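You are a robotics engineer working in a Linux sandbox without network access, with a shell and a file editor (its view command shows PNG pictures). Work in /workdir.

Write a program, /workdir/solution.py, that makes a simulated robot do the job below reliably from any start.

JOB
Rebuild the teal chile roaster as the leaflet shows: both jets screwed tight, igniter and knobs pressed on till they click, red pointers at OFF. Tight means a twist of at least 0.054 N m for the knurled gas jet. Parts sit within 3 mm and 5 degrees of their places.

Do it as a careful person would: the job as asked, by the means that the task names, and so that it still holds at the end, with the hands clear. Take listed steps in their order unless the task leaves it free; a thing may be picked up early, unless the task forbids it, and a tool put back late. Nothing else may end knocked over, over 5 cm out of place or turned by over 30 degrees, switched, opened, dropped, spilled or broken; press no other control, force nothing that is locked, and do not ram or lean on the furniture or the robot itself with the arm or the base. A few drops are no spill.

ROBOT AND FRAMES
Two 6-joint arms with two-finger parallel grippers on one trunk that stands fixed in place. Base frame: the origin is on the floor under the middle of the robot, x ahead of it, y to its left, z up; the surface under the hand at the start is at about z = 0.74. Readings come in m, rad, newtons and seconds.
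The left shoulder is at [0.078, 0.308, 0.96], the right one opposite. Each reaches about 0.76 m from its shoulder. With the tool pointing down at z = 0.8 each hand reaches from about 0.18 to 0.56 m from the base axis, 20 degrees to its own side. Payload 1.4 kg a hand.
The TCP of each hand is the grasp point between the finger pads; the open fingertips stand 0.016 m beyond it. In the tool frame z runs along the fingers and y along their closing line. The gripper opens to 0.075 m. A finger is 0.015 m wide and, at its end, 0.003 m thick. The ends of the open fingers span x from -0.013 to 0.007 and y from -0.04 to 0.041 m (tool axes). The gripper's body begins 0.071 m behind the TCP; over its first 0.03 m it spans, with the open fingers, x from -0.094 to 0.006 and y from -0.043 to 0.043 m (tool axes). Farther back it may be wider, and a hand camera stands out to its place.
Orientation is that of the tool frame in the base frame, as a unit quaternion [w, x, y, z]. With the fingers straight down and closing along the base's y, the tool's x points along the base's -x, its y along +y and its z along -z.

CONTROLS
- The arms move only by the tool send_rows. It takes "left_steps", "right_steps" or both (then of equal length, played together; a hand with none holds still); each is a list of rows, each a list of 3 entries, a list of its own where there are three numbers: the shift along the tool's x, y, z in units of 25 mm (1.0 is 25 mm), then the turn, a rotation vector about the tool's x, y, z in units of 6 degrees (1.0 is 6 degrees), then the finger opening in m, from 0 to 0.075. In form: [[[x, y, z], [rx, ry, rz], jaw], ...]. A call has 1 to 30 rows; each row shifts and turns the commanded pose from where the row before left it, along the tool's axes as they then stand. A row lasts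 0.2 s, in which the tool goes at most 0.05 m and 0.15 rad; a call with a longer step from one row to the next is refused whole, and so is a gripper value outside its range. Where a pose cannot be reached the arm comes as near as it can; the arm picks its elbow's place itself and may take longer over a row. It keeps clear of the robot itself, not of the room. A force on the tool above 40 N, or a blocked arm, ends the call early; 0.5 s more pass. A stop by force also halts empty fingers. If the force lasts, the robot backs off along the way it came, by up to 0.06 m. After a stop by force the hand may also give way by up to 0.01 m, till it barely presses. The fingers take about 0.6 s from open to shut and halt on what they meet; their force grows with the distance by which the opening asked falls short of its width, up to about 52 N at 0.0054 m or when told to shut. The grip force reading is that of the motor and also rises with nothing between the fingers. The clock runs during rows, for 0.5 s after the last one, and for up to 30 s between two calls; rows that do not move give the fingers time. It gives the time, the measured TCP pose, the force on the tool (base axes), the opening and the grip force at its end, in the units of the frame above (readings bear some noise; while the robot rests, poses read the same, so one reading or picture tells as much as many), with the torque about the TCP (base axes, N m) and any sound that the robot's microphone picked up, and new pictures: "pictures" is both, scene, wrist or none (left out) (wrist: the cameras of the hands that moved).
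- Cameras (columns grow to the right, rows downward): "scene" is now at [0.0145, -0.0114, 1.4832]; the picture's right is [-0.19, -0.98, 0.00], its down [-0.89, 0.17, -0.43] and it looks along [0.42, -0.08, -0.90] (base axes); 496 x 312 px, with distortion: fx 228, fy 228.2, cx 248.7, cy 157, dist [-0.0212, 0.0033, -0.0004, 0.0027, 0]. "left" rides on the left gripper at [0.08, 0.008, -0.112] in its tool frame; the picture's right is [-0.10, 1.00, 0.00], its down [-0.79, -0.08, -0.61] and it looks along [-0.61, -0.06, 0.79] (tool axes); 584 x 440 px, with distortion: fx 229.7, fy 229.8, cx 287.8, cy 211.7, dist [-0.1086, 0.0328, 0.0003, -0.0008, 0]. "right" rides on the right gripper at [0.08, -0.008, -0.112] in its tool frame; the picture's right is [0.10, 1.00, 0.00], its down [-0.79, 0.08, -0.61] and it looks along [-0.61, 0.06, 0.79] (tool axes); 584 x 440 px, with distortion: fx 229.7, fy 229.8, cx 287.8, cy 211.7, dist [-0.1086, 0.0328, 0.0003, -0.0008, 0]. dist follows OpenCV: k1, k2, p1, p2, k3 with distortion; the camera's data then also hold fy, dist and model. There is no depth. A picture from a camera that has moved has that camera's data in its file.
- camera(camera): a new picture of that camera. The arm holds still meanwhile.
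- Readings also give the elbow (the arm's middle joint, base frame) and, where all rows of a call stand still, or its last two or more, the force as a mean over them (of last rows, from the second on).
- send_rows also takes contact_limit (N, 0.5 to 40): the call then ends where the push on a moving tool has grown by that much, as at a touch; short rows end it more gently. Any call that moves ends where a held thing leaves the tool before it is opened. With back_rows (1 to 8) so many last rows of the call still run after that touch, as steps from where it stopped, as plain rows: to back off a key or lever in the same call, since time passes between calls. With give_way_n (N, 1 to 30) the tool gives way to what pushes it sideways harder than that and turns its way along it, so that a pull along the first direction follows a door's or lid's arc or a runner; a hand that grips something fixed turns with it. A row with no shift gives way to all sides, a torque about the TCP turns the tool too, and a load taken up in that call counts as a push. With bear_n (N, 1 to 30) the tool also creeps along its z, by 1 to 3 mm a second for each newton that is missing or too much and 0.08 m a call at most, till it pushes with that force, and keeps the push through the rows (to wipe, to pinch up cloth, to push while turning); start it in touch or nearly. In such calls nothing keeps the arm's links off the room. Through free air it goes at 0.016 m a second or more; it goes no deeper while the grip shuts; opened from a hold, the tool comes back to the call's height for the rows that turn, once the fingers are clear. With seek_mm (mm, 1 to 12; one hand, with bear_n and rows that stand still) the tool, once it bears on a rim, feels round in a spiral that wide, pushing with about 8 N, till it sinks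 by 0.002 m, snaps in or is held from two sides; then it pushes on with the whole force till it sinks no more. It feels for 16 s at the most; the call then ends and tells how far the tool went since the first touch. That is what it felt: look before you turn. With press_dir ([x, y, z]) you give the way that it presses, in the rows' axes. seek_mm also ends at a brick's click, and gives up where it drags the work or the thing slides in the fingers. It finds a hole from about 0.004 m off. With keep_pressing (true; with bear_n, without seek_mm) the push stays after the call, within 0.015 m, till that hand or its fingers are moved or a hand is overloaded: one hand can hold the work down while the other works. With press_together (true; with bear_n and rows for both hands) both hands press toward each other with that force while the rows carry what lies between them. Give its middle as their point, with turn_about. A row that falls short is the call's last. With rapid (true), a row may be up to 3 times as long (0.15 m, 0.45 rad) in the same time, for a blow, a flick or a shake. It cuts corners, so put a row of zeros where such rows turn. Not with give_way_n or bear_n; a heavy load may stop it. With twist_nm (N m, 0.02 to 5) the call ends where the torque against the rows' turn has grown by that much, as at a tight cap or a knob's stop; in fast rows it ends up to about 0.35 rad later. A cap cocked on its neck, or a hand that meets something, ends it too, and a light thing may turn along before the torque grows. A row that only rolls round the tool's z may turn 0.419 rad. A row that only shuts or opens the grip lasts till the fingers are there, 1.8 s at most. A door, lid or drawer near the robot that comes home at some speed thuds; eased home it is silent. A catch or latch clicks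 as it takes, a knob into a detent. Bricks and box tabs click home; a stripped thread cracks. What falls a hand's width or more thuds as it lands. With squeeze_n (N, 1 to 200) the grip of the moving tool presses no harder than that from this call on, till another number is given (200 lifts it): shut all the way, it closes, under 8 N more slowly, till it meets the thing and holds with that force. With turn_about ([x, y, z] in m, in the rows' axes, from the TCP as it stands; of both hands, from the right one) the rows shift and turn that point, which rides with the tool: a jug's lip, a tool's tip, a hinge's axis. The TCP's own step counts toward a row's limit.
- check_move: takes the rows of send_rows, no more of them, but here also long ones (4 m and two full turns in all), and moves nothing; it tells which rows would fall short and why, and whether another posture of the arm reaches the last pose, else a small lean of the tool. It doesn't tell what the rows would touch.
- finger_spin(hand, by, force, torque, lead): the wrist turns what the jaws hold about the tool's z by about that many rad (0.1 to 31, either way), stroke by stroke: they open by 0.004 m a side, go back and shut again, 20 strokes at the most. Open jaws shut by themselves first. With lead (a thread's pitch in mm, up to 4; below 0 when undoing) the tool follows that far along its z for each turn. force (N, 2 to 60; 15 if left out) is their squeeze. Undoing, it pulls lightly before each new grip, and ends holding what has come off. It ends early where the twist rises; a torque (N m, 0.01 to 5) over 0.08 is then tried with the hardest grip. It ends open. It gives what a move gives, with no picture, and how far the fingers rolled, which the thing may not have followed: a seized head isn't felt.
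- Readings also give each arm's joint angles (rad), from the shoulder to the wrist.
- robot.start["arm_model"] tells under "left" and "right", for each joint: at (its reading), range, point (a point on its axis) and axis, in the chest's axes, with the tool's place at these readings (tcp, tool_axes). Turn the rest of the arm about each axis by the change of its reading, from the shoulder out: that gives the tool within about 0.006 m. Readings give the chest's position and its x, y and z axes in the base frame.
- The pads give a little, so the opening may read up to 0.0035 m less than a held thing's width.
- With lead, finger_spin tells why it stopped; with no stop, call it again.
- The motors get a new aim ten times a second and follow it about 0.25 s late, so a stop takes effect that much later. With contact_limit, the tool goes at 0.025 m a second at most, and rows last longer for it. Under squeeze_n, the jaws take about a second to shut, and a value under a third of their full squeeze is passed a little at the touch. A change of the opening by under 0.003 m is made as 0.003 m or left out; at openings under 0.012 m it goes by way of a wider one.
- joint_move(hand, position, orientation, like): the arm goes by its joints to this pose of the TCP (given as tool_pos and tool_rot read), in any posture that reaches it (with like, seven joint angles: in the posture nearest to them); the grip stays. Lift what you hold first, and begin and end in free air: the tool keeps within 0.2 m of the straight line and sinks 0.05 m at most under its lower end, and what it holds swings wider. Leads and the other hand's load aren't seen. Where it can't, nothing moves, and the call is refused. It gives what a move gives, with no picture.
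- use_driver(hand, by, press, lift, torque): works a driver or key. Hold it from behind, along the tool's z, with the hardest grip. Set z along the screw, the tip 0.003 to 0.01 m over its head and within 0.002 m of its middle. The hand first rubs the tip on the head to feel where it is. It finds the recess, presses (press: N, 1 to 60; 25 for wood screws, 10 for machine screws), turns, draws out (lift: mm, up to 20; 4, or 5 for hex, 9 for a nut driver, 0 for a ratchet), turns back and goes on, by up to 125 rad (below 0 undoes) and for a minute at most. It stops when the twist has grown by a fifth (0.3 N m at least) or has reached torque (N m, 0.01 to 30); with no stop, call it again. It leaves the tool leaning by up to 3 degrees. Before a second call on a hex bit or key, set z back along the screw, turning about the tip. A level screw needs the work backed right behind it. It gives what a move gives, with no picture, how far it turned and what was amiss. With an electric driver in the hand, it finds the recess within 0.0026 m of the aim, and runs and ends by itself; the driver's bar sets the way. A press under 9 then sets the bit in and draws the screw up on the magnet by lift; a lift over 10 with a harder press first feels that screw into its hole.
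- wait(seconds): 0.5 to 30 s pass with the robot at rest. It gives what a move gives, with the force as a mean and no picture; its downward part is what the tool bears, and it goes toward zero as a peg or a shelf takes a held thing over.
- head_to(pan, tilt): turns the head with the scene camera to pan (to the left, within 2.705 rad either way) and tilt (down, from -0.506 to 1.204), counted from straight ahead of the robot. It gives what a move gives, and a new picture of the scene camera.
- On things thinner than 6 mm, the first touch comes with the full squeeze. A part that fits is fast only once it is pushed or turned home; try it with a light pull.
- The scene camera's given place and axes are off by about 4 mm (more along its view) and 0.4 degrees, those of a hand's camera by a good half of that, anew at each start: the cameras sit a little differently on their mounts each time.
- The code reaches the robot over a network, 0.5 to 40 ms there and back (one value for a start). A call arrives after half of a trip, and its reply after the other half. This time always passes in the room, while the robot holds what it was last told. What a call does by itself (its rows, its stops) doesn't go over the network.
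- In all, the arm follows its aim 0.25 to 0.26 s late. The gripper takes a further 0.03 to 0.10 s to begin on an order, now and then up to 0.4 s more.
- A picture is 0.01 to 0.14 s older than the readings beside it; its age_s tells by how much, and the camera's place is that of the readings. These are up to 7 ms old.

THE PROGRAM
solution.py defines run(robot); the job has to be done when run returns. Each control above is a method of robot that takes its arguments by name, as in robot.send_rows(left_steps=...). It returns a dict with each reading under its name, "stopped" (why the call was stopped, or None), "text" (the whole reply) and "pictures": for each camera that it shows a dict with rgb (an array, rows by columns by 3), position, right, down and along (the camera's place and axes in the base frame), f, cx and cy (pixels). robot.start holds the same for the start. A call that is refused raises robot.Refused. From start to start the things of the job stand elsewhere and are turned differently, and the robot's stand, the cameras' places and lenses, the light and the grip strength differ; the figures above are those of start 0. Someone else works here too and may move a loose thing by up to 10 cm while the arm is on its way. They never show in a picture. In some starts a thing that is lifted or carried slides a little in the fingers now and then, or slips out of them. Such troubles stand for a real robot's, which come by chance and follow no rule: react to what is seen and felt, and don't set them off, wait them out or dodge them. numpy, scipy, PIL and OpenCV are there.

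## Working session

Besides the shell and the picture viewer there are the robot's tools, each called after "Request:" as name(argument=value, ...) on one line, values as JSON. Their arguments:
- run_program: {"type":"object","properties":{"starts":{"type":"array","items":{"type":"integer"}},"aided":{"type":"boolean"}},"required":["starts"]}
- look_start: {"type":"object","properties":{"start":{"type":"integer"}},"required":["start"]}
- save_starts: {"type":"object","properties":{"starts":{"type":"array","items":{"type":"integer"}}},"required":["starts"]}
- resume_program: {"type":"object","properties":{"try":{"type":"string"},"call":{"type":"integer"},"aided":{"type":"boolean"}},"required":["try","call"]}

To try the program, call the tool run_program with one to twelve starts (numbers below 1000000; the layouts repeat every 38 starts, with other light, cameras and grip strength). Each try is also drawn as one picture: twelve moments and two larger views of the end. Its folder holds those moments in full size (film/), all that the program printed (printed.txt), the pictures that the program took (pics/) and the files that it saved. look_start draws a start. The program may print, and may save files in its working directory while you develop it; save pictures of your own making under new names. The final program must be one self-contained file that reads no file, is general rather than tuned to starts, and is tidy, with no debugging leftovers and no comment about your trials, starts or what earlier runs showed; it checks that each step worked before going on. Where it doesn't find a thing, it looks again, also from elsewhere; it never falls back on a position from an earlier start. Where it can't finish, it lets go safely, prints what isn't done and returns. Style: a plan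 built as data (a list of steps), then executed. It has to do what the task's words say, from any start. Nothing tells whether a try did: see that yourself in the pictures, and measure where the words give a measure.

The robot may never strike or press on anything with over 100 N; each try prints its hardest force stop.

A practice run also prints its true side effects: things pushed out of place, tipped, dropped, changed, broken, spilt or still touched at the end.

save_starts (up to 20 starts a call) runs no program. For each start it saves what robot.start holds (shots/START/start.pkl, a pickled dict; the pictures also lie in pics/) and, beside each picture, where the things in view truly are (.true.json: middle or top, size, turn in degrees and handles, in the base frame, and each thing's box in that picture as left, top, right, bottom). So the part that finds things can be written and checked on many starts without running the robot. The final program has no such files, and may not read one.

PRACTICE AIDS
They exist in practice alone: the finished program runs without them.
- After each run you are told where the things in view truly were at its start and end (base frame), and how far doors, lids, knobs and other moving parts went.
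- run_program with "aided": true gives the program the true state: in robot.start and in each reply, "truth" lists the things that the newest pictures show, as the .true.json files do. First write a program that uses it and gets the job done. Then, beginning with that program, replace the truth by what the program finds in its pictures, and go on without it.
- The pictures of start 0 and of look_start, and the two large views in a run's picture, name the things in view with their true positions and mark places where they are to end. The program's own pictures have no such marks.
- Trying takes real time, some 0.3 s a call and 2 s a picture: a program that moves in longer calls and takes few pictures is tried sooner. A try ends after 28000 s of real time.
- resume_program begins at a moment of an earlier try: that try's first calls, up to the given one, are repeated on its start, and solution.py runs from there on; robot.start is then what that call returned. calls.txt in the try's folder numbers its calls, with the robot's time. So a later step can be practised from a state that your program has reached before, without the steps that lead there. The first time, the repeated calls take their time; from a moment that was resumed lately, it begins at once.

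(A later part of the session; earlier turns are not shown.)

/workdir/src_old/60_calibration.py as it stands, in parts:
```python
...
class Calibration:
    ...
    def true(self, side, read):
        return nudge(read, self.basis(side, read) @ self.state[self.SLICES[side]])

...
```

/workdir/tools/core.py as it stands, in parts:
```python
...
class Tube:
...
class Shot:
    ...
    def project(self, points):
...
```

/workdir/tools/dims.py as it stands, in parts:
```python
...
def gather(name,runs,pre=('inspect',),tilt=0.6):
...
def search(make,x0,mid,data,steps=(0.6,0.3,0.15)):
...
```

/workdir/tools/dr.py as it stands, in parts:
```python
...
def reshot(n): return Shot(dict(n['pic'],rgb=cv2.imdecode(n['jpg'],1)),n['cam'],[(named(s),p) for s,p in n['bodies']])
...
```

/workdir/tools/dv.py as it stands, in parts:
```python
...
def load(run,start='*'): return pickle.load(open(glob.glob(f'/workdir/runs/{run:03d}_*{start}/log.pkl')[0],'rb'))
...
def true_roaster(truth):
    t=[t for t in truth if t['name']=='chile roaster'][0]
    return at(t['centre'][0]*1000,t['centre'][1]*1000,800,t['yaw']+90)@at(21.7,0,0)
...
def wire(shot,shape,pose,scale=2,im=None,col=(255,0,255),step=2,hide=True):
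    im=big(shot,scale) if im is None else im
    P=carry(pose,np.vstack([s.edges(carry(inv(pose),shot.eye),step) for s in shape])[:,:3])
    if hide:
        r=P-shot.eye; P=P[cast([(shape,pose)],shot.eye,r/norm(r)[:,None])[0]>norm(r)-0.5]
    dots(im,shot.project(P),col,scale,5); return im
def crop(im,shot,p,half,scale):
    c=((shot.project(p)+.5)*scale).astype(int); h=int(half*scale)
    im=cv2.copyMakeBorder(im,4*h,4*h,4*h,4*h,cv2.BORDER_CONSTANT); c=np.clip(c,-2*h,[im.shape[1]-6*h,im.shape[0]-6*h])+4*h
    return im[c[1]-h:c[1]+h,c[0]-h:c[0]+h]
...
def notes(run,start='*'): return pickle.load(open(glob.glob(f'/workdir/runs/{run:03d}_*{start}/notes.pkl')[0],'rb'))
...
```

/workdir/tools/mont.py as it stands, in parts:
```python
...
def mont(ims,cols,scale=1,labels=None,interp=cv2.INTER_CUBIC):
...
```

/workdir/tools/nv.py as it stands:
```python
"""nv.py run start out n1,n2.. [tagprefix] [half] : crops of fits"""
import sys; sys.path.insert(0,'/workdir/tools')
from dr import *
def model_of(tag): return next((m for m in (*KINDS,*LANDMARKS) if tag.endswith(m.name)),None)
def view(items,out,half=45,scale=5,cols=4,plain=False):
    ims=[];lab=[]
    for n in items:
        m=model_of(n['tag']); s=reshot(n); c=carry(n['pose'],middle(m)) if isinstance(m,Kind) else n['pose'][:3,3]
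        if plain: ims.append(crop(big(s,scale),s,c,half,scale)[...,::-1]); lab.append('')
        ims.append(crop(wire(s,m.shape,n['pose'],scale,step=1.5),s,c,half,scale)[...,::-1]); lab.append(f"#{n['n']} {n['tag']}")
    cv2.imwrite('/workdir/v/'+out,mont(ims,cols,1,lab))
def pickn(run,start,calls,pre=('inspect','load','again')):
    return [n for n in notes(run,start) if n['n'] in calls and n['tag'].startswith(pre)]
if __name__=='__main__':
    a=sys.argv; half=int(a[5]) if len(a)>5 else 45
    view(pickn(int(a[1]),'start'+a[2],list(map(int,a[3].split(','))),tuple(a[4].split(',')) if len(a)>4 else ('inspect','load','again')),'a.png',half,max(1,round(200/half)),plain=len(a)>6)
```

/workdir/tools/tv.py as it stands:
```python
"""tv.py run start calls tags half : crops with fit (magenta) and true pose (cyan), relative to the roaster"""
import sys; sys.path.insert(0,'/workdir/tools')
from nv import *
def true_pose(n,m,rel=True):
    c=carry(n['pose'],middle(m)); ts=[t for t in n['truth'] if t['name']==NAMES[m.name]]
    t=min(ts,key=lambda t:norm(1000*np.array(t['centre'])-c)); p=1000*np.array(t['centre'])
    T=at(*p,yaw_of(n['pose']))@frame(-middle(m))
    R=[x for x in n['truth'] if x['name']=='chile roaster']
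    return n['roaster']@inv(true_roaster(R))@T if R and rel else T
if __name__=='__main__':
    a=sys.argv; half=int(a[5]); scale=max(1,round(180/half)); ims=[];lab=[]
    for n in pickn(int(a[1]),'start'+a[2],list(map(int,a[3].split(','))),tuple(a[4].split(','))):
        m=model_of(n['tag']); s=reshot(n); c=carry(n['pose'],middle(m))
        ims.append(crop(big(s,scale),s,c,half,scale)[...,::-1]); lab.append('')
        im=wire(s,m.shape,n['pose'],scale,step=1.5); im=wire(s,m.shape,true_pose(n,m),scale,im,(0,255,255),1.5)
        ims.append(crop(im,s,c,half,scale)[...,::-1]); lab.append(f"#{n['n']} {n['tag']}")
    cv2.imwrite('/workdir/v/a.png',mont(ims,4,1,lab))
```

```bash
cd /workdir; cat tools/dims.py; cat > /tmp/a.py <<'EOF'
import sys; sys.path.insert(0,'/workdir/tools')
from dr import *
N=notes(46,'start0'); ims=[];lab=[]
for n in N:
    if n['n'] in (1029,1043,1046,1025) and 'screen' in n['tag']:
        s=reshot(n); t=[t for t in n['truth'] if t['name']=='roasting screen'][0]; R=true_roaster(n['truth'])
        P=at(*(1000*np.array(t['centre'])),t['yaw'])@at(-36,0,-18); P=n['roaster']@inv(R)@P
        im=wire(s,SCREEN.shape,P,3,step=6)
        c=s.project(P[:3,3]); ims.append(crop(im,s,P[:3,3],130,3)[...,::-1]); lab.append(f"#{n['n']} {n['tag']}")
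cv2.imwrite('/workdir/v/a.png',mont(ims,2,1,lab))
EOF
python /tmp/a.py
```

```text
"""dims.py kind : calibrate a shape against the true poses of parts on the roaster"""
import sys; sys.path.insert(0,'/workdir/tools')
from tv import *
core.note=lambda *a:None
def gather(name,runs,pre=('inspect',),tilt=0.6):
    out=[]
    for r in runs:
        for f in glob.glob(f'/workdir/runs/{r:03d}_start*/notes.pkl'):
            for n in pickle.load(open(f,'rb')):
                if n['tag'].startswith(pre) and n['tag'].endswith(name):
                    m=model_of(n['tag']); c=carry(n['pose'],middle(m)); ts=[t for t in n['truth'] if t['name']==NAMES[m.name]]
                    R=[x for x in n['truth'] if x['name']=='chile roaster']
                    if not ts or not R: continue
                    t=min(ts,key=lambda t:norm(1000*np.array(t['centre'])-c)); p=carry(n['roaster']@inv(true_roaster(R)),1000*np.array(t['centre']))
                    if t['tilt']<tilt and norm(p-c)<12: out.append((reshot(n),p,yaw_of(n['pose']),f.split('/')[-2]+'#%d'%n['n'],m))
    return out
def evaluate(shape,mid,data,free=False,verbose=False):
    m=Model('x',shape); m.swell=0.5 if free else 0.001; sc=[]; errs=[]
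    for s,p,yaw,tag,k in data:
        T=at(*p,yaw)@frame(-np.array(mid)); ray=(p-s.eye)/norm(p-s.eye); P=spread(2,2,0.01,0.01 if k.symmetry==ROUND else 3)
        if free: P=spread(3,3,4,5)
        else: P[:3,:3]-=3.99*np.outer(ray,ray)
        b=s.bodies; s.bodies=[x for x in b if x[0] is not k.shape]
        f=fit_edges(s,m,T,P,(4,3,2,2))
        try:
            _,_,_,off,w=m.measure(s,f.pose,2); sc.append((w*np.exp(-off**2/0.5)).sum()/len(w))
        except Unseen: sc.append(0)
        s.bodies=b; d=carry(f.pose,mid)-p; errs.append([d@ray,tilt_of(f.pose),f.score])
    errs=np.array(errs)
    return (np.mean(sc),errs) if verbose else np.mean(sc)
def search(make,x0,mid,data,steps=(0.6,0.3,0.15)):
    x=np.array(x0,float); best=evaluate(make(*x),mid,data)
    def rep(tag):
        s,e=evaluate(make(*x),mid,data,True,True); print(tag,x.round(2).tolist(),'%.3f'%best,'depth %.1f+-%.1f tilt %.1f max %.1f score %.2f min %.2f'%(e[:,0].mean(),e[:,0].std(),e[:,1].mean(),e[:,1].max(),e[:,2].mean(),e[:,2].min()),flush=True)
    rep('from')
    for st in steps:
        for it in range(3):
            moved=False
            for i in range(len(x)):
                for sg in (1,-1):
                    y=x.copy(); y[i]+=sg*st; v=evaluate(make(*y),mid,data)
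                    if v>best+1e-3: x,best,moved=y,v,True; break
            if not moved: break
    rep('to  '); return x
```

View /workdir/v/a.png

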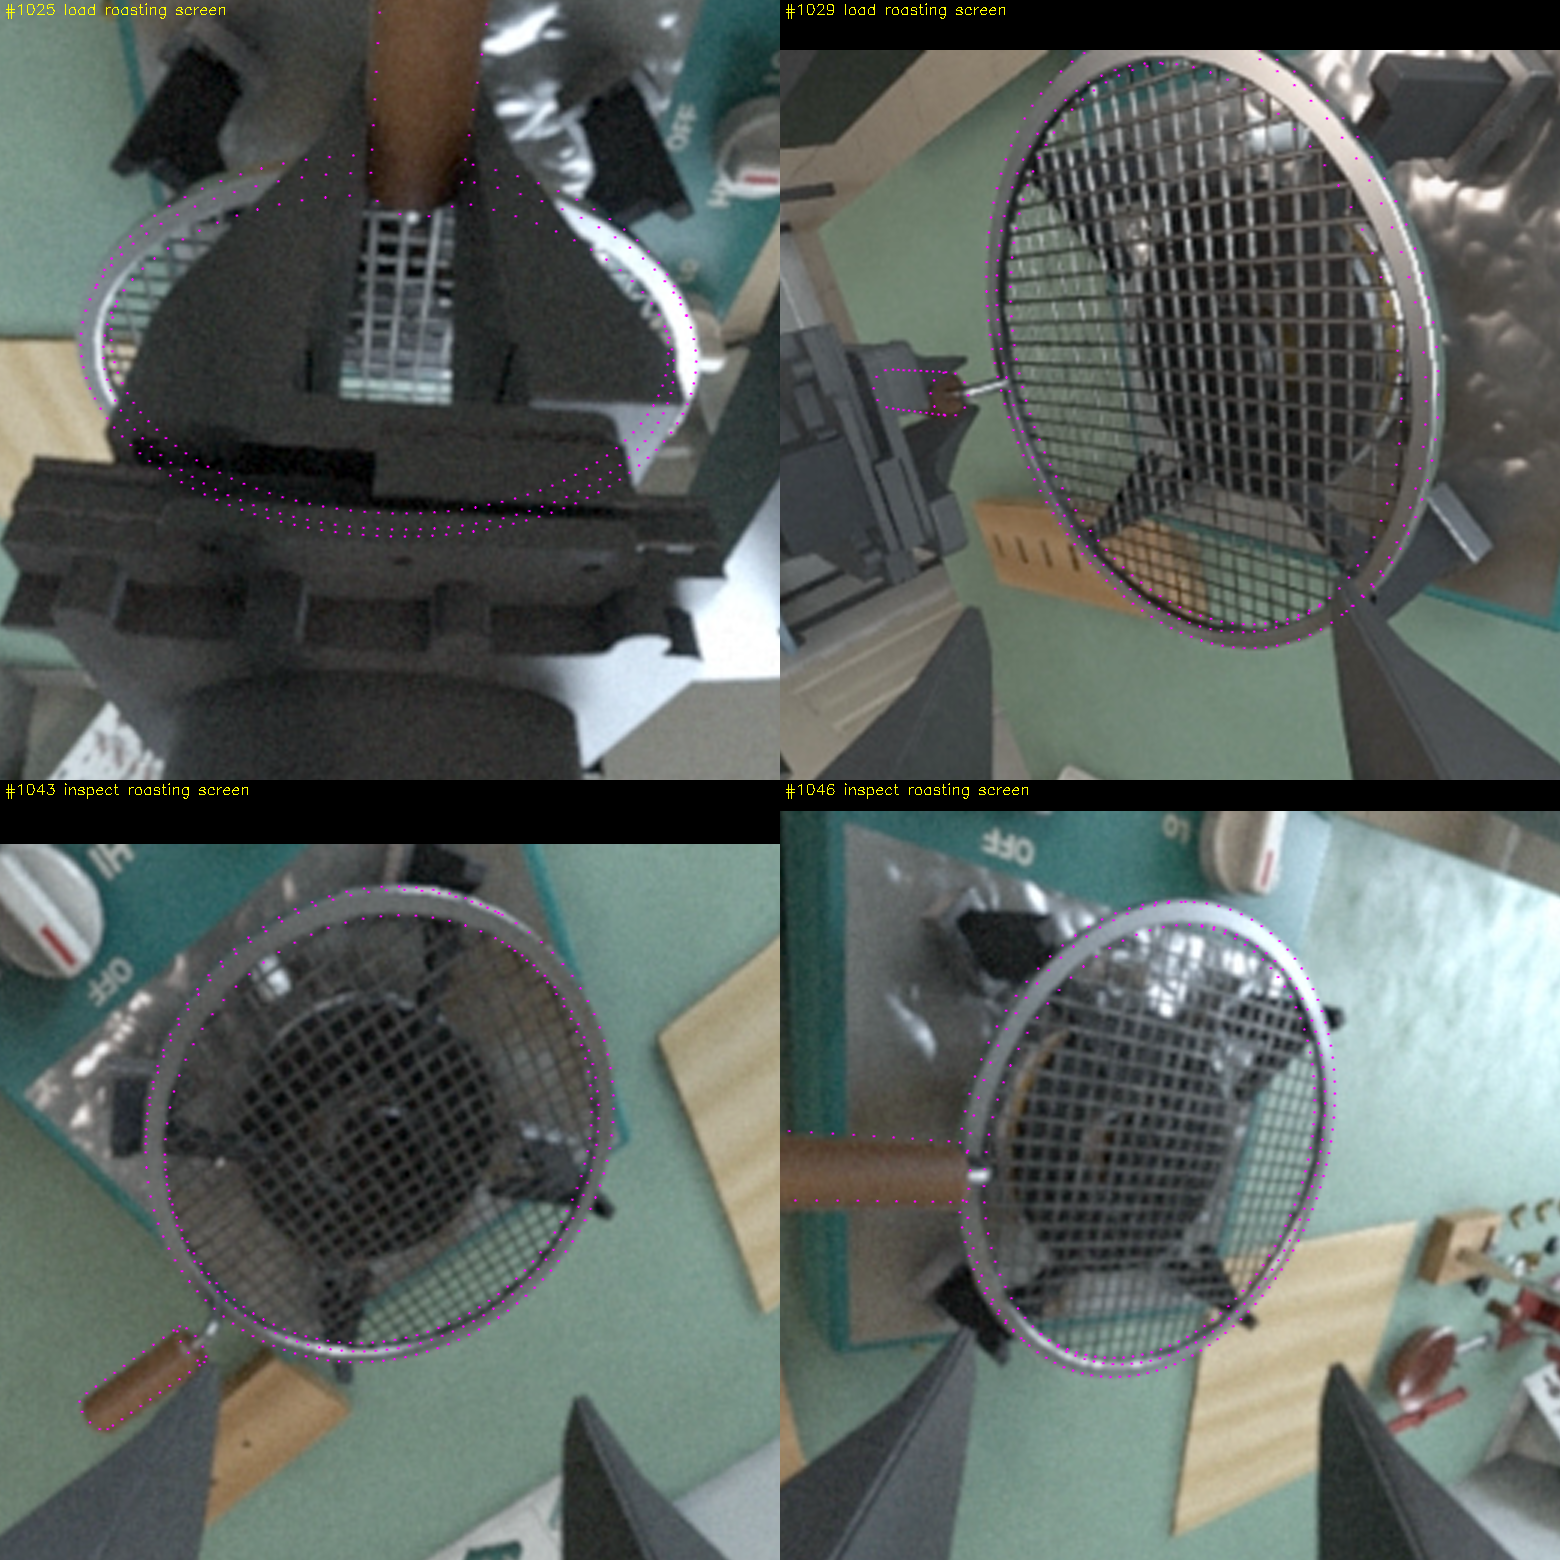

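```bash
cd /workdir; cat > /tmp/a.py <<'EOF'
import sys; sys.path.insert(0,'/workdir/tools')
from dims import *
d=gather('roasting screen',[46]); print(len(d)); d=d[::max(1,len(d)//14)][:14]; d=d+gather('roasting screen',[46])[1::9][:6]
mid=np.array([36,0,18.])
def make(ro,ri,z0,z1,x0,x1,z,r): return [Tube(METAL,ro,z0,z1,ri),Tube(WOOD,r,x0,x1,pose=at(0,0,z)@ALONG_X)]
search(make,[100,93,0,7,112,171,26,9.3],mid,d,steps=(1,0.5))
EOF
time python /tmp/a.py
```

```text
46
from [100.0, 93.0, 0.0, 7.0, 112.0, 171.0, 26.0, 9.3] 0.367 depth -2.9+-1.0 tilt 0.7 max 1.8 score 0.62 min 0.56
to   [101.5, 93.5, 2.5, 4.0, 114.0, 171.0, 26.5, 9.8] 0.495 depth -0.4+-0.8 tilt 0.7 max 1.1 score 0.72 min 0.66
real	1m39.657s
user	1m38.865s
sys	0m0.912s
```

```bash
cd /workdir; cat > /tmp/a.py <<'EOF'
import sys; sys.path.insert(0,'/workdir/tools')
from dims import *
D=gather('roasting screen',[46]); d=D[0::5]+D[1::5]; d=D[0:46:4]+D[1:46:4]
mid=np.array([36,0,18.])
if sys.argv[1]=='0':
    def make(ro,ri,z0,z1,x0,x1,z,r): return [Tube(METAL,ro,z0,z1,ri),Tube(WOOD,r,x0,x1,pose=at(0,0,z)@ALONG_X)]
    search(make,[101.5,93.5,2.5,4,114,171,26.5,9.8],mid,d,steps=(0.6,0.3))
else:
    def make(ro,ri,z0,z1,ro2,ri2,z2,z3): return [Tube(METAL,ro,z0,z1,ri),Tube(METAL,ro2,z2,z3,ri2),Tube(WOOD,9.8,114,171,pose=at(0,0,26.5)@ALONG_X)]
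    search(make,[101,93.5,2.5,4,99,96,0,6],mid,d,steps=(0.8,0.4))
EOF
python /tmp/a.py 0 > /tmp/o0 & python /tmp/a.py 1 > /tmp/o1; wait; cat /tmp/o0 /tmp/o1; python - <<'EOF'
import json,glob
for f in glob.glob('/workdir/shots/0/pics/*scene*.true.json')[:1]:
    d=json.load(open(f)); 
    for t in (d if isinstance(d,list) else d.get('things',d)):
        if 'screen' in str(t): print(t)
EOF
```

```text
from [101.5, 93.5, 2.5, 4.0, 114.0, 171.0, 26.5, 9.8] 0.501 depth -0.2+-0.7 tilt 0.6 max 1.1 score 0.73 min 0.65
to   [101.5, 93.5, 4.0, 4.0, 113.4, 171.3, 25.6, 9.5] 0.711 depth -0.5+-0.9 tilt 0.6 max 2.1 score 0.86 min 0.68
from [101.0, 93.5, 2.5, 4.0, 99.0, 96.0, 0.0, 6.0] 0.482 depth -1.0+-1.0 tilt 0.7 max 2.0 score 0.73 min 0.61
to   [101.8, 93.5, 4.1, 4.0, 99.0, 96.8, 0.8, 6.0] 0.525 depth 0.4+-0.8 tilt 0.5 max 0.8 score 0.74 min 0.66
{'name': 'roasting screen', 'centre': [0.67, -0.362, 0.758], 'size': [0.272, 0.2, 0.036], 'yaw': -88.0, 'tilt': 0, 'foot_top_z': [0.74, 0.776], 'handles': [[0.673, -0.461, 0.766]], 'box': [267, 64, 332, 101]}/workdir/tools/core.py:158: RuntimeWarning: invalid value encountered in divide
  return np.hstack([a + share * (b - a), np.tile((b - a) / norm(b - a), (count, 1))])
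```

```bash
cd /workdir; cat tools/fake.py; cat tools/tv.py | head -40; cat tools/t_watch.py; cat tools/t_load.py; cat tools/hist.py
```

```text
import sys; sys.path.insert(0,'/workdir/tools')
from dv import *
core.note=lambda *a:None
START=pickle.load(open('/workdir/shots/0/start.pkl','rb'))
def fake_bench(s,drag=True,L=None,flip=0):
    b=Bench(Fake(START)); L=L or layout(s); c=b.calibration; rng=np.random.default_rng(s)
    R=true_roaster(L)
    if drag: R[0,3]=352 if abs(yaw_of(R))<90 else 327
    c.put(ROASTER,R,1,1)
    sup=sorted([part_pose(t) for t in L if t['name']=='pan support'],key=lambda T:T[1,3])
    S=sup[0]@at(0,109,-6); S=at(*S[:2,3],740,wrap(yaw_of(S),180)); c.put(STAND,S,1,1); c.put(BOARD,at(S[0,3]+112,S[1,3]+590,740),1,1)
    for t in L:
        if t['name'] in KINDNAMES:
            T=part_pose(t); k=kind_of(t)
            if k is IGNITER and t['tilt']>45: T=at(*(1000*np.array(t['centre'][:2])),740,t['yaw']+180*flip)@at(3,0,0)@k.rests[1]
            if k is KNOB: T=T@at(0,0,0,rng.choice([0,180]))
            if k is not SUPPORT: b.loose.append(Part(k,T))
    b.loose+=[Part(SUPPORT,h) for h in b.homes(SUPPORT)]
    for k in(JET,IGNITER):
        for h in b.homes(k):
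            if b.missing(k) and all(norm((p.pose-h)[:3,3])>10 for p in b.loose): b.loose.append(Part(k,h))
    return b
def lean(T): return np.degrees(np.arccos(-T[2,2]))*(1 if T[2,0]<=0 else -1)
def plan(b,step):
    txt=''
    for n in range(5):
        r=min((Route(b,p,step) for p in b.loose if p.kind is step.kind),key=lambda r:r.cost)
        if r.cost>HOPELESS: txt+=' FAIL%.0f'%r.cost; break
        a=r.arm; W=r.part.pose@r.grasp; a.hold=r.grip; a.held=inv(r.grasp); a.load=r.part; b.loose.remove(r.part)
        d=Route(b,r.part,step); a.load=None; b.loose.append(r.part); V=d.station@r.grasp
        txt+=('%.0f'%r.cost if n==0 else '+')+a.side[0].upper()+'%s%.0f/%.1f>%.0f'%('abc'[step.kind.grips.index(r.grip)],lean(W),a.angles(W)[2],lean(V))
        r.part.pose=d.station
        if d.final: break
    b.loose.remove(r.part); b.fitted.append(step); return txt
if __name__=='__main__':
    for s in map(int,sys.argv[1:]):
        b=fake_bench(s); t0=time.time()
        print(s,' '.join(plan(b,step) for step in PLAN),'t%.0f'%(time.time()-t0),flush=True)
"""tv.py run start calls tags half : crops with fit (magenta) and true pose (cyan), relative to the roaster"""
import sys; sys.path.insert(0,'/workdir/tools')
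from nv import *
def true_pose(n,m,rel=True):
    c=carry(n['pose'],middle(m)); ts=[t for t in n['truth'] if t['name']==NAMES[m.name]]
    t=min(ts,key=lambda t:norm(1000*np.array(t['centre'])-c)); p=1000*np.array(t['centre'])
    T=at(*p,yaw_of(n['pose']))@frame(-middle(m))
    R=[x for x in n['truth'] if x['name']=='chile roaster']
    return n['roaster']@inv(true_roaster(R))@T if R and rel else T
if __name__=='__main__':
    a=sys.argv; half=int(a[5]); scale=max(1,round(180/half)); ims=[];lab=[]
    for n in pickn(int(a[1]),'start'+a[2],list(map(int,a[3].split(','))),tuple(a[4].split(','))):
        m=model_of(n['tag']); s=reshot(n); c=carry(n['pose'],middle(m))
        ims.append(crop(big(s,scale),s,c,half,scale)[...,::-1]); lab.append('')
        im=wire(s,m.shape,n['pose'],scale,step=1.5); im=wire(s,m.shape,true_pose(n,m),scale,im,(0,255,255),1.5)
        ims.append(crop(im,s,c,half,scale)[...,::-1]); lab.append(f"#{n['n']} {n['tag']}")
    cv2.imwrite('/workdir/v/a.png',mont(ims,4,1,lab))
from fake import *
for s in map(int,sys.argv[1:]):
    b=fake_bench(s); out=''
    for step in PLAN[:8]: b.loose.remove(next(p for p in b.loose if p.kind is step.kind)); b.fitted.append(step)
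    for step in PLAN[8:12]:
        r=min((Route(b,p,step) for p in b.loose if p.kind is step.kind),key=lambda r:r.cost)
        for n in range(4):
            a=r.arm; a.hold=r.grip; a.held=inv(r.grasp); a.load=r.part; b.loose.remove(r.part)
            d=Route(b,r.part,step); H=raised(d.station,28)@r.grasp; a.q=a.angles(H)
            T=frame(SHOULDER[a.side])
            for link,axis,angle in list(zip(LINKS,AXES,a.q))[:3]: T=T@frame((link,0,0),axis*angle)
            a.reply=dict(a.reply); a.reply[a.side+'_elbow']=T[:3,3]/1000; a.width=7
            w=b.other(a); side=np.sign(SHOULDER[w.side][1]); p=(H@a.held)[:3,3]; face=d.station[:3,1]; face=face*np.sign(face@(0.3,-side,0)); dirn=face+(0.2,0,-0.9)
            try:
                V=b.viewpoint(w,p,240,dirn); eye=(V@w.mount)[:3,3]; ray=(p-eye)/norm(p-eye)
                nrm=(d.station)[:3,1]
                pts=carry(H@a.held,SUPPORT.surface); pts=pts[SUPPORT.surface[:,2]<30]; rr=pts-eye
                dep,_=cast([(hand_shape(7),H),(CAMERA_BODY,H),*b.fixtures()],eye,rr/norm(rr)[:,None])
                out+=' %s d%.0f el%.0f face%.0f v%.1f|'%(a.side[0],norm(p-eye),np.degrees(np.arcsin(-ray[2])),np.degrees(np.arccos(abs(ray[:2]@nrm[:2])/norm(ray[:2]))),(dep>norm(rr)-1).mean())
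            except Unseen: out+=' %s NONE|'%a.side[0]
            a.load=None; b.loose.append(r.part); r.part.pose=d.station
            if d.final: break
            r=Route(b,r.part,step)
        b.loose.remove(r.part); b.fitted.append(step)
    print(s,'y%.0f'%b.roaster[1,3],out,flush=True)
"""in-hand fit bias: error (away from camera, left, up) of a refit from the logged pose"""
import sys; sys.path.insert(0,'/workdir/tools')
from tv import *
runs=eval(sys.argv[1]); names=sys.argv[2:]
rows={}
for r in runs:
  for f in sorted(glob.glob(f'/workdir/runs/{r:03d}_start*/notes.pkl')):
    cnt={}
    for n in pickle.load(open(f,'rb')):
        if not n['tag'].startswith('load'): continue
        m=model_of(n['tag'])
        if names and not any(x in m.name for x in names): continue
        cnt[m]=cnt.get(m,0)+1
        if cnt[m]>2: continue
        s=reshot(n); T=true_pose(n,m); hand=s.bodies[0][1]
        if norm((T-n['pose'])[:3,3])>9: continue
        held=inv(hand)@T; lever=np.eye(6); lever[:3,3:]=np.cross(np.eye(3),(held-PADS)[:3,3]).T; lever=np.kron(np.eye(2),hand[:3,:3])@lever
        doubt=lever@np.diag(np.r_[2,0.7,1.2,np.radians([1.5,3,2])]**2)@lever.T
        fit=fit_edges(s,m,T,doubt,(9,6,4,3,2,2))
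        e=carry(fit.pose,middle(m))-carry(T,middle(m)); a=(T-s.pose)[:2,3]; a/=norm(a)
        e0=carry(n['pose'],middle(m))-carry(T,middle(m))
        rows.setdefault(m.name,[]).append([e[:2]@a,a[0]*e[1]-a[1]*e[0],e[2],fit.score,e0[:2]@a,a[0]*e0[1]-a[1]*e0[0],e0[2]])
for k,v in rows.items():
    v=np.array(v); print(k.ljust(18),len(v),'new',np.median(v[:,:3],0),'+-',v[:,:3].std(0),'s%.2f'%np.median(v[:,3]),'logged',np.median(v[:,4:],0),'+-',v[:,4:].std(0))
"""hist.py run start name : how the true places of a kind changed"""
import sys,pickle
L=pickle.load(open(f'/workdir/runs/{int(sys.argv[1]):03d}_start{sys.argv[2]}/log.pkl','rb')); seen=[]; hi=int(sys.argv[4]) if len(sys.argv)>4 else 1e9
for i,(n,k,r) in enumerate(L):
    if i>hi: break
    for t in r.get('truth') or []:
        if sys.argv[3] in t['name']:
            v=[round(1000*c) for c in t['centre']]+[t['tilt']]
            if all(max(abs(a-b) for a,b in zip(v,w))>2 for w in seen): seen.append(v); print(' #%d'%(i+1),v,t['yaw'],end=';')
print()
```

```bash
cd /workdir; for s in $(ls -d runs/046_* | sed 's/.*start//'); do grep -E "=====|confirm|verdict" runs/046_start$s/log.txt | awk -v s=$s '/=====/{name=$5" "$6" "$7" "$8" "$9" "$10} /confirm/{c=$0} /verdict/{ if ($4!="True" || $5!="True") print s, name, "|", c, "|", $0}' | sed 's/  */ /g; s/#[0-9]* t[0-9]* verdict//' | cut -c1-190; done; grep -c verdict runs/046_*/log.txt | awk -F: '{s+=$2} END{print s}'
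```

```text
0 lay the screen on the supports | #964 t1787 confirm [ 0.1 -3.5 0.2] 0.31 0.70 |  False True [ 1. -2. -0.5] 0
0 lay the screen on the supports | #1004 t1864 confirm [ 1. -3.4 0.3] 0.29 0.02 |  False True [ 2. -1.9 -0.5] 0
11 lay the screen on the supports | #1050 t1988 confirm [ 0.1 -4.7 0.8] 0.51 -0.01 |  False True [ 0.7 -3.7 -0.5] 0
11 lay the screen on the supports | #1087 t2061 confirm [-2.3 -2.5 1.5] 0.69 0.11 |  False True [-2.4 -0.8 -0.5] 0
11 lay the screen on the supports | #1129 t2143 confirm [-0.9 -3.9 1.6] 0.67 -0.14 |  False True [-0.4 -2.8 -0.5] 0
11 lay the screen on the supports | #1168 t2221 confirm [ 0.1 -5.3 1.2] 0.86 -0.14 |  False True [-0.3 -3.8 -0.5] 0
11 lay the screen on the supports | #1210 t2305 confirm [ 0. -4.7 1.1] 0.63 0.26 |  False True [ 0.7 -3.7 -0.5] 0
12 set on the large flame ring | #604 t1114 confirm [ 1.6 -1.6 0.5] 0.63 -0.22 |  False True [ 0.9 -1.5 0. ] 0
12 set on the small flame cover | #726 t1346 confirm [ 2.5 0.1 -1.1] 1.60 -0.10 |  False True [ 2.7 -0.2 0. ] 0
12 set on the small flame cover | #762 t1412 confirm [-2.2 0.3 3.1] 0.83 0.08 |  False False [-6.3 -0.6 6. ] 18
12 lay the screen on the supports | #1149 t2165 confirm [ 1.4 -1.8 0.4] 0.57 0.06 |  False True [ 1.5 -2.3 -0.5] 0
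19 set on the large flame ring | #498 t881 confirm [-0.5 -2.3 -0.4] 0.62 0.30 |  False True [-0.6 -1.3 0. ] 0
19 set on the small flame cover | #639 t1129 confirm [ 2.3 -0.5 -2.5] 0.68 0.12 |  False True [1.7 0.4 0. ] 0
22 lay the screen on the supports | #1248 t2209 confirm [ 0.8 -3.7 0.2] 0.70 0.58 |  False True [ 0.7 -3.5 -0.5] 0
23 screw in the right gas jet | #283 t511 confirm [-10.3 -6.6 -1.4] 1.15 0.03 |  False False [-9.8 -4.3 -4. ] 90
23 screw in the right gas jet | #400 t735 confirm [ 7.9 -6. -2.2] 2.40 0.08 |  False False [ 7.4 -7.7 -4. ] 90
23 set on the small flame cover | #658 t1227 confirm [1.1 2.2 4. ] 3.18 0.01 |  False True [ 1.4 -0.2 0. ] 0
23 put in the front right pan | #1012 t1946 confirm [ 1.8 -3.9 -1.4] 3.07 0.90 |  False True [ 1.6 0. -0.5] 0
23 put in the front right pan | #1047 t2016 confirm [ 1.6 -4. -1.4] 3.09 0.99 |  False True [ 1.6 0. -0.5] 0
23 put in the front right pan | #1083 t2088 confirm [ 1.5 -3.8 -1.4] 2.96 0.86 |  False True [ 1.6 0. -0.5] 0
23 lay the screen on the supports | #1277 t2458 confirm [ 1.2 -2.4 1.4] 0.53 0.09 |  False True [ 0.7 -3.7 -0.5] 0
23 lay the screen on the supports | #1319 t2541 confirm [ 2.7 -2.4 1. ] 0.82 -0.57 |  False True [ 1.6 -2.7 -0.5] 0
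23 lay the screen on the supports | #1358 t2615 confirm [ 3.6 -3. 0.5] 0.65 -0.16 |  False True [ 2.6 -2.7 -0.5] 0
23 lay the screen on the supports | #1398 t2690 confirm [ 1.8 -4.2 1.1] 0.61 -0.13 |  False True [ 0.7 -3.7 -0.5] 0
23 lay the screen on the supports | #1440 t2770 confirm [ 2.8 -3.9 0.4] 0.49 0.37 |  False True [ 1.6 -2.7 -0.5] 0
27 screw in the right gas jet | #343 t656 confirm [11.1 -2.8 -1.6] 0.88 -0.28 |  False False [10.2 -1.6 -4. ] 142
27 screw in the right gas jet | #343 t656 confirm [11.1 -2.8 -1.6] 0.88 -0.28 |  False False [18.9 4.7 -4. ] 90
27 lay the screen on the supports | #1275 t2346 confirm [ 0.2 -2.2 0.9] 0.76 0.22 |  False True [ 0.6 -1.7 -0.5] 0
29 set on the small flame ring | #584 t1060 confirm [2.1 1.6 0.2] 0.93 0.12 |  False True [1.3 1.4 0. ] 0
32 set on the large flame ring | #614 t1204 confirm [10.7 1.9 3. ] 4.76 -0.19 |  False False [11. 2.5 4. ] 5
32 set on the small flame cover | #737 t1424 confirm [-2.3 -0.5 -2.5] 0.79 0.14 |  False True [-2.5 -0.7 -1. ] 0
32 lay the screen on the supports | #1185 t2323 confirm [ 1.7 -2.2 0.8] 0.49 0.38 |  False True [ 2.6 -0.2 -0.5] 0
33 set on the large flame cover | #696 t1311 confirm [-0.4 -2.7 -3.2] 0.53 0.29 |  False False [ 0.3 -2.4 -3. ] 0
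33 set on the large flame cover | #727 t1366 confirm [-2.7 -2.1 -2.9] 0.27 -0.03 |  False False [-2.7 -2.3 -3. ] 0
33 set on the large flame cover | #753 t1409 confirm [-1.5 -1.4 -3.2] 0.49 -0.10 |  False False [-1.7 -1.3 -3. ] 0
33 set on the large flame cover | #781 t1458 confirm [-1.5 -0.3 -3.3] 0.46 -0.08 |  False False [-1.7 -0.3 -3. ] 0
33 set on the large flame cover | #812 t1513 confirm [-1.8 -1.1 -3.3] 0.38 -0.07 |  False False [-1.7 -1.3 -3. ] 0
33 set on the large flame cover | #842 t1566 confirm [-1.7 -0.3 -3.3] 0.53 -0.01 |  False False [-1.7 -0.3 -3. ] 0
33 put in the front left pan | #1083 t2030 confirm [ 2.1 1.1 -1.5] 2.18 0.42 |  False True [ 1.5 -1.6 -0.5] 0
33 lay the screen on the supports | #1350 t2549 confirm [ 1.3 -2.4 0.7] 0.39 -1.46 |  False True [-0.4 -3.9 -0.5] 0
204
```

```bash
cd /workdir; for s in 32 27 23; do echo == $s; grep -E "gas jet|rake|route|TROUBLE" runs/046_start$s/log.txt | head -34 | sed 's/  */ /g' | cut -c1-200; done
```

```text
== 32
#95 t160 stock gas jet (422.4 -134.4 762.0 | yaw 0.6 tilt 0.0) s0.70 n19 1.51 | err [ 0.4 0.6 -0. ] tilt 0
#95 t160 stock gas jet (465.5 -137.7 762.0 | yaw 0.5 tilt 0.0) s0.54 n18 1.18 | err [-2.5 -2.7 -0. ] tilt 0
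#95 t160 stock gas jet (464.3 -137.6 769.2 | yaw 33.7 tilt 90.0) s0.68 n28 1.48 | err [ 2.9 1.8 -0.8] tilt 0
#95 t160 stock gas jet (470.0 -127.4 769.3 | yaw -108.0 tilt 90.0) s0.59 n29 0.59 | err [-0.5 -0. -0.7] tilt 0
#95 t160 stock gas jet (472.6 -140.7 769.3 | yaw 138.3 tilt 90.0) s0.53 n25 0.53 | err [-1.3 -0.3 -0.7] tilt 0
#95 t160 stock gas jet (475.1 -132.4 769.3 | yaw -161.1 tilt 90.0) s0.47 n28 0.47 | err [-0.5 -0. -0.7] tilt 0
#95 t160 stock gas jet (464.1 -138.8 762.0 | yaw 0.0 tilt 0.0) s0.50 n18 0.50 | err [-3.9 -3.8 -0. ] tilt 0
#95 t160 stock gas jet (465.4 -137.7 762.0 | yaw 0.0 tilt 0.0) s0.54 n18 0.54 | err [-2.6 -2.7 -0. ] tilt 0
#95 t160 stock gas jet (465.4 -137.5 762.0 | yaw -0.0 tilt 0.0) s0.54 n18 0.54 | err [-2.6 -2.5 -0. ] tilt 0
#95 t160 stock gas jet (464.7 -138.1 762.0 | yaw -0.0 tilt 0.0) s0.50 n18 0.50 | err [-3.3 -3.1 -0. ] tilt 0
#105 t190 ===== seat_part screw in the left gas jet real 237 cpu 22
#105 t190 route 0.62 right (422.4 -134.4 762.0 | yaw 0.6 tilt 0.0) (423.9 -134.4 781.5 | yaw 0.0 tilt 0.0)
#109 t205 again gas jet (422.1 -133.7 762.0 | yaw 0.6 tilt 0.0) s0.85 n28 | err [ 0.1 1.3 -0. ] tilt 0
#119 t225 load gas jet (342.7 71.7 816.9 | yaw 157.5 tilt 0.3) s0.75 n24 (0.3 0.3 0.3 | 0.0 -0.4 -0.0) | err [0.8 2.7 2.9] rel [ 2. -1.1 2.9] true [-0.5 21.3 14. ] tilt 1
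#133 t252 inspect gas jet (340.6 73.8 803.4 | yaw 157.5 tilt 3.4) s0.95 n41 | err [-2.1 4.3 0.4] rel [-0.7 0.7 0.4] true [ 0.6 22.1 3. ] tilt 0
#136 t257 inspect gas jet (341.2 73.3 802.4 | yaw 157.4 tilt 3.5) s0.83 n46 | err [-1.6 3.7 -0.6] rel [-0.2 0.2 -0.6] true [ 0.6 22.1 3. ] tilt 0
#136 t257 ===== screw screw in the left gas jet real 313 cpu 26
#241 t429 ===== seat_part screw in the right gas jet real 496 cpu 27
#241 t429 route 102.65 right (464.3 -137.6 769.3 | yaw 33.7 tilt 90.0) (469.6 -134.1 782.0 | yaw 33.7 tilt 5.0)
#241 t429 rake 5.67 (462.7 -135.7 785.3 | yaw 0.0 tilt 0.0) (-37.6 18.6 0.0 | yaw 0.0 tilt 0.0)
#245 t441 again gas jet (462.3 -138.2 769.2 | yaw 33.5 tilt 90.0) s0.53 n39 | err [ 0.9 1.3 -0.8] tilt 0
#254 t458 again gas jet (422.6 -117.8 769.3 | yaw 42.5 tilt 90.0) s0.48 n41 | err [-0.5 0.6 -0.7] tilt 0
#254 t458 route 102.48 right (422.6 -117.8 769.3 | yaw 42.5 tilt 90.0) (427.3 -113.5 782.0 | yaw 42.5 tilt 5.0)
#254 t458 rake 2.29 (424.7 -118.6 785.3 | yaw 0.0 tilt 0.0) (28.4 -31.0 0.0 | yaw 0.0 tilt 0.0)
#257 t465 again gas jet (423.4 -117.8 769.2 | yaw 48.9 tilt 90.0) s0.67 n43 | err [-0.3 1.3 -0.8] tilt 0
#265 t480 again gas jet (456.0 -140.3 769.2 | yaw 49.3 tilt 90.0) s0.63 n31 | err [ 0.2 1.8 -0.8] tilt 0
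#265 t480 route 102.10 right (456.0 -140.3 769.3 | yaw 49.3 tilt 90.0) (460.9 -134.6 781.5 | yaw 0.0 tilt 0.0)
#265 t480 rake 4.07 (454.5 -138.4 785.3 | yaw 0.0 tilt 0.0) (-37.8 18.2 0.0 | yaw 0.0 tilt 0.0)
#268 t487 again gas jet (456.1 -140.7 769.2 | yaw 56.9 tilt 90.0) s0.71 n35 | err [-0.5 2. -0.8] tilt 0
#276 t502 again gas jet (414.8 -123.3 769.3 | yaw 55.8 tilt 90.0) s0.46 n40 | err [ 0.3 2.3 -0.7] tilt 0
#276 t502 route 102.48 right (414.8 -123.3 769.3 | yaw 55.8 tilt 90.0) (418.4 -118.0 782.0 | yaw 55.8 tilt 5.0)
#276 t502 rake 1.84 (417.0 -123.6 785.3 | yaw 0.0 tilt 0.0) (34.7 -23.6 0.0 | yaw 0.0 tilt 0.0)
#279 t509 again gas jet (414.9 -123.5 769.2 | yaw 56.4 tilt 90.0) s0.67 n45 | err [ 0.3 2.2 -0.8] tilt 0
#287 t524 again gas jet (449.4 -147.4 769.2 | yaw 56.1 tilt 90.0) s0.60 n40 | err [-1.1 1.2 -0.8] tilt 0
== 27
#67 t122 stock gas jet (420.2 -137.5 762.0 | yaw -0.3 tilt 0.0) s0.55 n19 1.14 | err [-1.8 -2.5 -0. ] tilt 0
#67 t122 stock gas jet (471.9 -132.2 762.0 | yaw -0.3 tilt 0.0) s0.31 n20 0.62 | err [3.9 2.8 0. ] tilt 0
#67 t122 stock gas jet (472.8 -133.8 769.3 | yaw -149.7 tilt 90.0) s0.47 n27 1.30 | err [-2.1 -2.8 -0.7] tilt 0
#67 t122 stock gas jet (420.1 -137.4 762.0 | yaw -0.0 tilt 0.0) s0.60 n19 1.19 | err [-1.9 -2.4 -0. ] tilt 0
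#67 t122 stock gas jet (425.7 -141.1 769.3 | yaw 153.2 tilt 90.0) s0.41 n34 1.13 | err [-3.5 -2.5 -0.7] tilt 0
#67 t122 stock gas jet (418.0 -142.8 762.0 | yaw -0.0 tilt 0.0) s0.40 n19 1.06 | err [-4. -7.8 -0. ] tilt 0
#67 t122 stock gas jet (417.0 -140.3 769.3 | yaw 42.1 tilt 90.0) s0.37 n27 1.01 | err [ 0.9 0.1 -0.7] tilt 0
#67 t122 stock gas jet (472.1 -139.2 762.0 | yaw 0.0 tilt 0.0) s0.33 n20 0.33 | err [ 4.1 -4.2 -0. ] tilt 0
#67 t122 stock gas jet (467.2 -142.7 769.3 | yaw 103.7 tilt 90.0) s0.43 n29 0.42 | err [-2.7 0.1 -0.7] tilt 0
#77 t153 ===== seat_part screw in the left gas jet real 207 cpu 25
#77 t153 route 117.10 right (472.8 -133.8 769.3 | yaw -149.7 tilt 90.0) (468.0 -136.6 782.0 | yaw 30.3 tilt 5.0)
#77 t153 rake 7.81 (472.7 -136.1 786.4 | yaw 30.3 tilt 15.0) (21.2 -36.3 0.0 | yaw 0.0 tilt 0.0)
#81 t168 again gas jet (473.0 -134.7 769.3 | yaw -153.5 tilt 90.0) s0.67 n46 | err [-2.2 -3.3 -0.7] tilt 0
#89 t184 again gas jet (495.7 -173.5 768.6 | yaw -157.4 tilt 89.2) s0.13 n45 | err [ 16.3 -29.6 -1.5] tilt 0
#92 t189 stock gas jet (423.1 -141.4 762.0 | yaw -0.1 tilt 0.0) s0.39 n18 1.30 | err [ 1.1 -6.4 0. ] tilt 0
#92 t189 stock gas jet (416.5 -131.0 769.2 | yaw -48.9 tilt 90.0) s0.65 n28 1.58 | err [-0.2 -2. -0.8] tilt 0
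#92 t189 stock gas jet (421.2 -136.7 762.0 | yaw 0.0 tilt 0.0) s0.59 n18 0.59 | err [-0.8 -1.7 -0. ] tilt 0
#92 t189 stock gas jet (471.4 -148.2 762.0 | yaw 0.0 tilt 0.0) s0.79 n19 1.38 | err [-0.6 -1.2 -0. ] tilt 0
#92 t189 stock gas jet (471.4 -148.3 762.0 | yaw -0.0 tilt 0.0) s0.78 n19 0.78 | err [-0.6 -1.3 -0. ] tilt 0
#92 t189 stock gas jet (423.0 -141.4 762.0 | yaw -0.0 tilt 0.0) s0.39 n18 0.39 | err [ 1. -6.4 -0. ] tilt 0
#92 t189 stock gas jet (429.7 -136.4 769.3 | yaw 179.9 tilt 90.0) s0.30 n30 0.30 | err [-0.3 -1.4 -0.7] tilt 0
#92 t189 stock gas jet (416.9 -141.0 769.3 | yaw 42.5 tilt 90.0) s0.57 n35 0.57 | err [ 0.8 -0.6 -0.7] tilt 0
#92 t189 stock gas jet (425.4 -133.0 769.3 | yaw -139.7 tilt 90.0) s0.53 n36 0.53 | err [-2.7 -3.2 -0.7] tilt 0
#92 t189 route 4.23 right (471.4 -148.2 762.0 | yaw 0.0 tilt 0.0) (470.7 -146.9 781.5 | yaw 90.0 tilt 0.0)
#95 t196 again gas jet (472.0 -148.3 761.8 | yaw 0.0 tilt 0.0) s0.92 n29 | err [ 0. -1.3 -0.2] tilt 0
#102 t208 load gas jet (361.3 66.7 814.8 | yaw 42.9 tilt 0.1) s0.80 n32 (0.8 0.9 0.3 | 0.3 -0.2 0.1) | err [ 0.3 -0.3 -0.2] rel [ 1.7 -0.8 -0.2] true [-2.5 22.7 15. ] tilt 1
#116 t235 inspect gas jet (362.7 66.4 802.2 | yaw 43.1 tilt 3.0) s0.95 n42 | err [-0.2 -0.2 -0.8] rel [ 1.3 -0.7 -0.8] true [-0.5 22.8 3. ] tilt 0
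#119 t240 inspect gas jet (362.2 66.8 802.5 | yaw 43.0 tilt 2.5) s0.67 n46 | err [-0.5 0.1 -0.5] rel [ 0.9 -0.5 -0.5] true [-0.5 22.8 3. ] tilt 0
#119 t240 ===== screw screw in the left gas jet real 295 cpu 34
#226 t414 ===== seat_part screw in the right gas jet real 472 cpu 35
#226 t414 route 100.60 right (416.5 -131.0 769.3 | yaw -48.9 tilt 90.0) (421.4 -136.6 781.5 | yaw 0.0 tilt 0.0)
#226 t414 rake 1.80 (417.6 -135.3 785.3 | yaw 0.0 tilt 0.0) (-31.6 -27.6 0.0 | yaw 0.0 tilt 0.0)
#230 t428 again gas jet (418.5 -132.7 769.2 | yaw -46.8 tilt 90.0) s0.50 n46 | err [ 1.9 -3.6 -0.8] tilt 0
#237 t442 again gas jet (387.5 -159.2 769.4 | yaw -46.2 tilt 89.9) s0.01 n44 | err [ 15. -35. 22.4] tilt 142
== 23
#87 t146 stock gas jet (514.4 -302.8 762.0 | yaw 2.5 tilt 0.0) s0.60 n20 1.50 | err [-0.6 -5.8 -0. ] tilt 0
#87 t146 stock gas jet (468.2 -305.8 762.0 | yaw 2.5 tilt 0.0) s0.45 n13 1.15 | err [-0.8 -6.8 -0. ] tilt 0
#87 t146 stock gas jet (468.5 -293.6 769.3 | yaw -75.9 tilt 90.0) s0.63 n22 1.53 | err [ 1.4 -2.4 -0.7] tilt 0
#87 t146 stock gas jet (462.1 -300.3 769.3 | yaw -12.6 tilt 90.0) s0.51 n22 0.51 | err [ 0.9 -3.1 -0.7] tilt 0
#87 t146 stock gas jet (461.4 -302.6 769.3 | yaw -13.9 tilt 90.0) s0.40 n22 0.40 | err [ 0.2 -5.5 -0.7] tilt 0
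#87 t146 stock gas jet (475.9 -296.1 769.3 | yaw -134.0 tilt 90.0) s0.48 n23 0.46 | err [ 1.4 -2.9 -0.7] tilt 0
#87 t146 stock gas jet (468.1 -305.7 762.0 | yaw -0.0 tilt 0.0) s0.50 n13 0.49 | err [-0.9 -6.7 -0. ] tilt 0
#87 t146 stock gas jet (468.2 -305.9 762.0 | yaw -0.1 tilt 0.0) s0.45 n13 0.44 | err [-0.8 -6.9 -0. ] tilt 0
#87 t146 stock gas jet (466.6 -313.9 762.0 | yaw -0.0 tilt 0.0) s0.32 n18 0.33 | err [ -2.4 -14.9 -0. ] tilt 0
#97 t174 ===== seat_part screw in the left gas jet real 209 cpu 21
#97 t174 route 0.00 right (514.4 -302.8 762.0 | yaw 2.5 tilt 0.0) (514.4 -301.3 781.5 | yaw 0.0 tilt 0.0)
#101 t188 again gas jet (517.4 -299.8 761.9 | yaw 2.5 tilt 0.0) s0.86 n29 | err [ 2.4 -2.8 -0.1] tilt 0
#110 t208 load gas jet (317.1 -126.3 823.7 | yaw -166.7 tilt 0.6) s0.75 n24 (-1.6 -0.1 -0.1 | 0.0 -0.8 -0.0) | err [0.1 1.8 0.7] rel [ 0.7 -0.2 0.7] true [ 1.6 21.8 23. ] tilt 0
#123 t230 inspect gas jet (319.2 -126.9 804.4 | yaw -166.6 tilt 0.3) s0.91 n44 | err [1.3 1.2 1.4] rel [-0.3 0.4 1.4] true [ 0.6 21.8 3. ] tilt 0
#126 t236 inspect gas jet (319.7 -127.5 803.3 | yaw -166.6 tilt 0.5) s0.93 n44 | err [1.6 0.5 0.3] rel [-0.5 1. 0.3] true [ 0.6 21.8 3. ] tilt 0
#126 t236 ===== screw screw in the left gas jet real 285 cpu 26
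#227 t395 ===== seat_part screw in the right gas jet real 457 cpu 26
#227 t395 route 105.60 right (468.5 -293.6 769.3 | yaw -75.9 tilt 90.0) (470.0 -299.8 782.0 | yaw -75.9 tilt 5.0)
#227 t395 rake 1.80 (466.8 -295.1 785.3 | yaw 0.0 tilt 0.0) (-40.7 -10.2 0.0 | yaw 0.0 tilt 0.0)
#231 t407 again gas jet (470.0 -294.8 769.2 | yaw -74.2 tilt 90.0) s0.60 n38 | err [ 3.2 -3.5 -0.8] tilt 0
#241 t427 again gas jet (441.0 -308.0 771.5 | yaw -77.6 tilt 88.6) s0.16 n34 | err [32.7 -4.8 24.3] tilt 90
#244 t430 stock gas jet (410.9 -311.5 740.0 | yaw -0.1 tilt 0.0) s0.80 n25 1.14 | err [ 0.9 -0.5 1. ] tilt 90
#244 t430 stock gas jet (410.9 -311.5 740.0 | yaw -0.0 tilt 0.0) s0.80 n25 1.13 | err [ 0.9 -0.5 1. ] tilt 90
#244 t430 stock gas jet (404.9 -313.8 747.3 | yaw 14.0 tilt 90.0) s0.61 n36 1.11 | err [ 2.6 -0.9 0.3] tilt 90
#244 t430 stock gas jet (415.9 -306.7 747.3 | yaw -133.6 tilt 90.0) s0.53 n30 1.09 | err [ 0.4 -1.5 0.3] tilt 90
#244 t430 stock gas jet (406.0 -317.2 747.3 | yaw 44.3 tilt 90.0) s0.64 n31 0.95 | err [ 1.7 -0.7 0.3] tilt 90
#244 t430 stock gas jet (416.9 -311.3 747.3 | yaw -168.7 tilt 90.0) s0.57 n35 0.77 | err [-0.9 -1.9 0.3] tilt 90
#247 t434 stock gas jet (414.7 -304.0 747.3 | yaw -120.3 tilt 90.0) s0.68 n28 1.30 | err [0.7 0.1 0.3] tilt 90
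#247 t434 stock gas jet (411.4 -309.5 740.0 | yaw 0.0 tilt 0.0) s0.73 n22 0.73 | err [1.4 1.5 1. ] tilt 90
#247 t434 stock gas jet (410.7 -303.5 747.3 | yaw -88.0 tilt 90.0) s0.72 n26 0.72 | err [ 1. -0.5 0.3] tilt 90
#247 t434 stock gas jet (417.1 -309.6 747.3 | yaw -165.4 tilt 90.0) s0.70 n23 0.70 | err [-0.7 -0.6 0.3] tilt 90
#247 t434 stock gas jet (418.3 -312.9 747.3 | yaw 166.7 tilt 90.0) s0.48 n27 0.48 | err [ 0.5 -0.1 0.3] tilt 90
#247 t434 route 38.58 right (414.7 -304.0 747.3 | yaw -120.3 tilt 90.0) (405.7 -319.5 756.7 | yaw -120.3 tilt 35.0)
#250 t442 again gas jet (414.9 -307.6 747.3 | yaw -123.7 tilt 90.0) s0.48 n59 | err [ 0.5 -3.2 0.3] tilt 90
```

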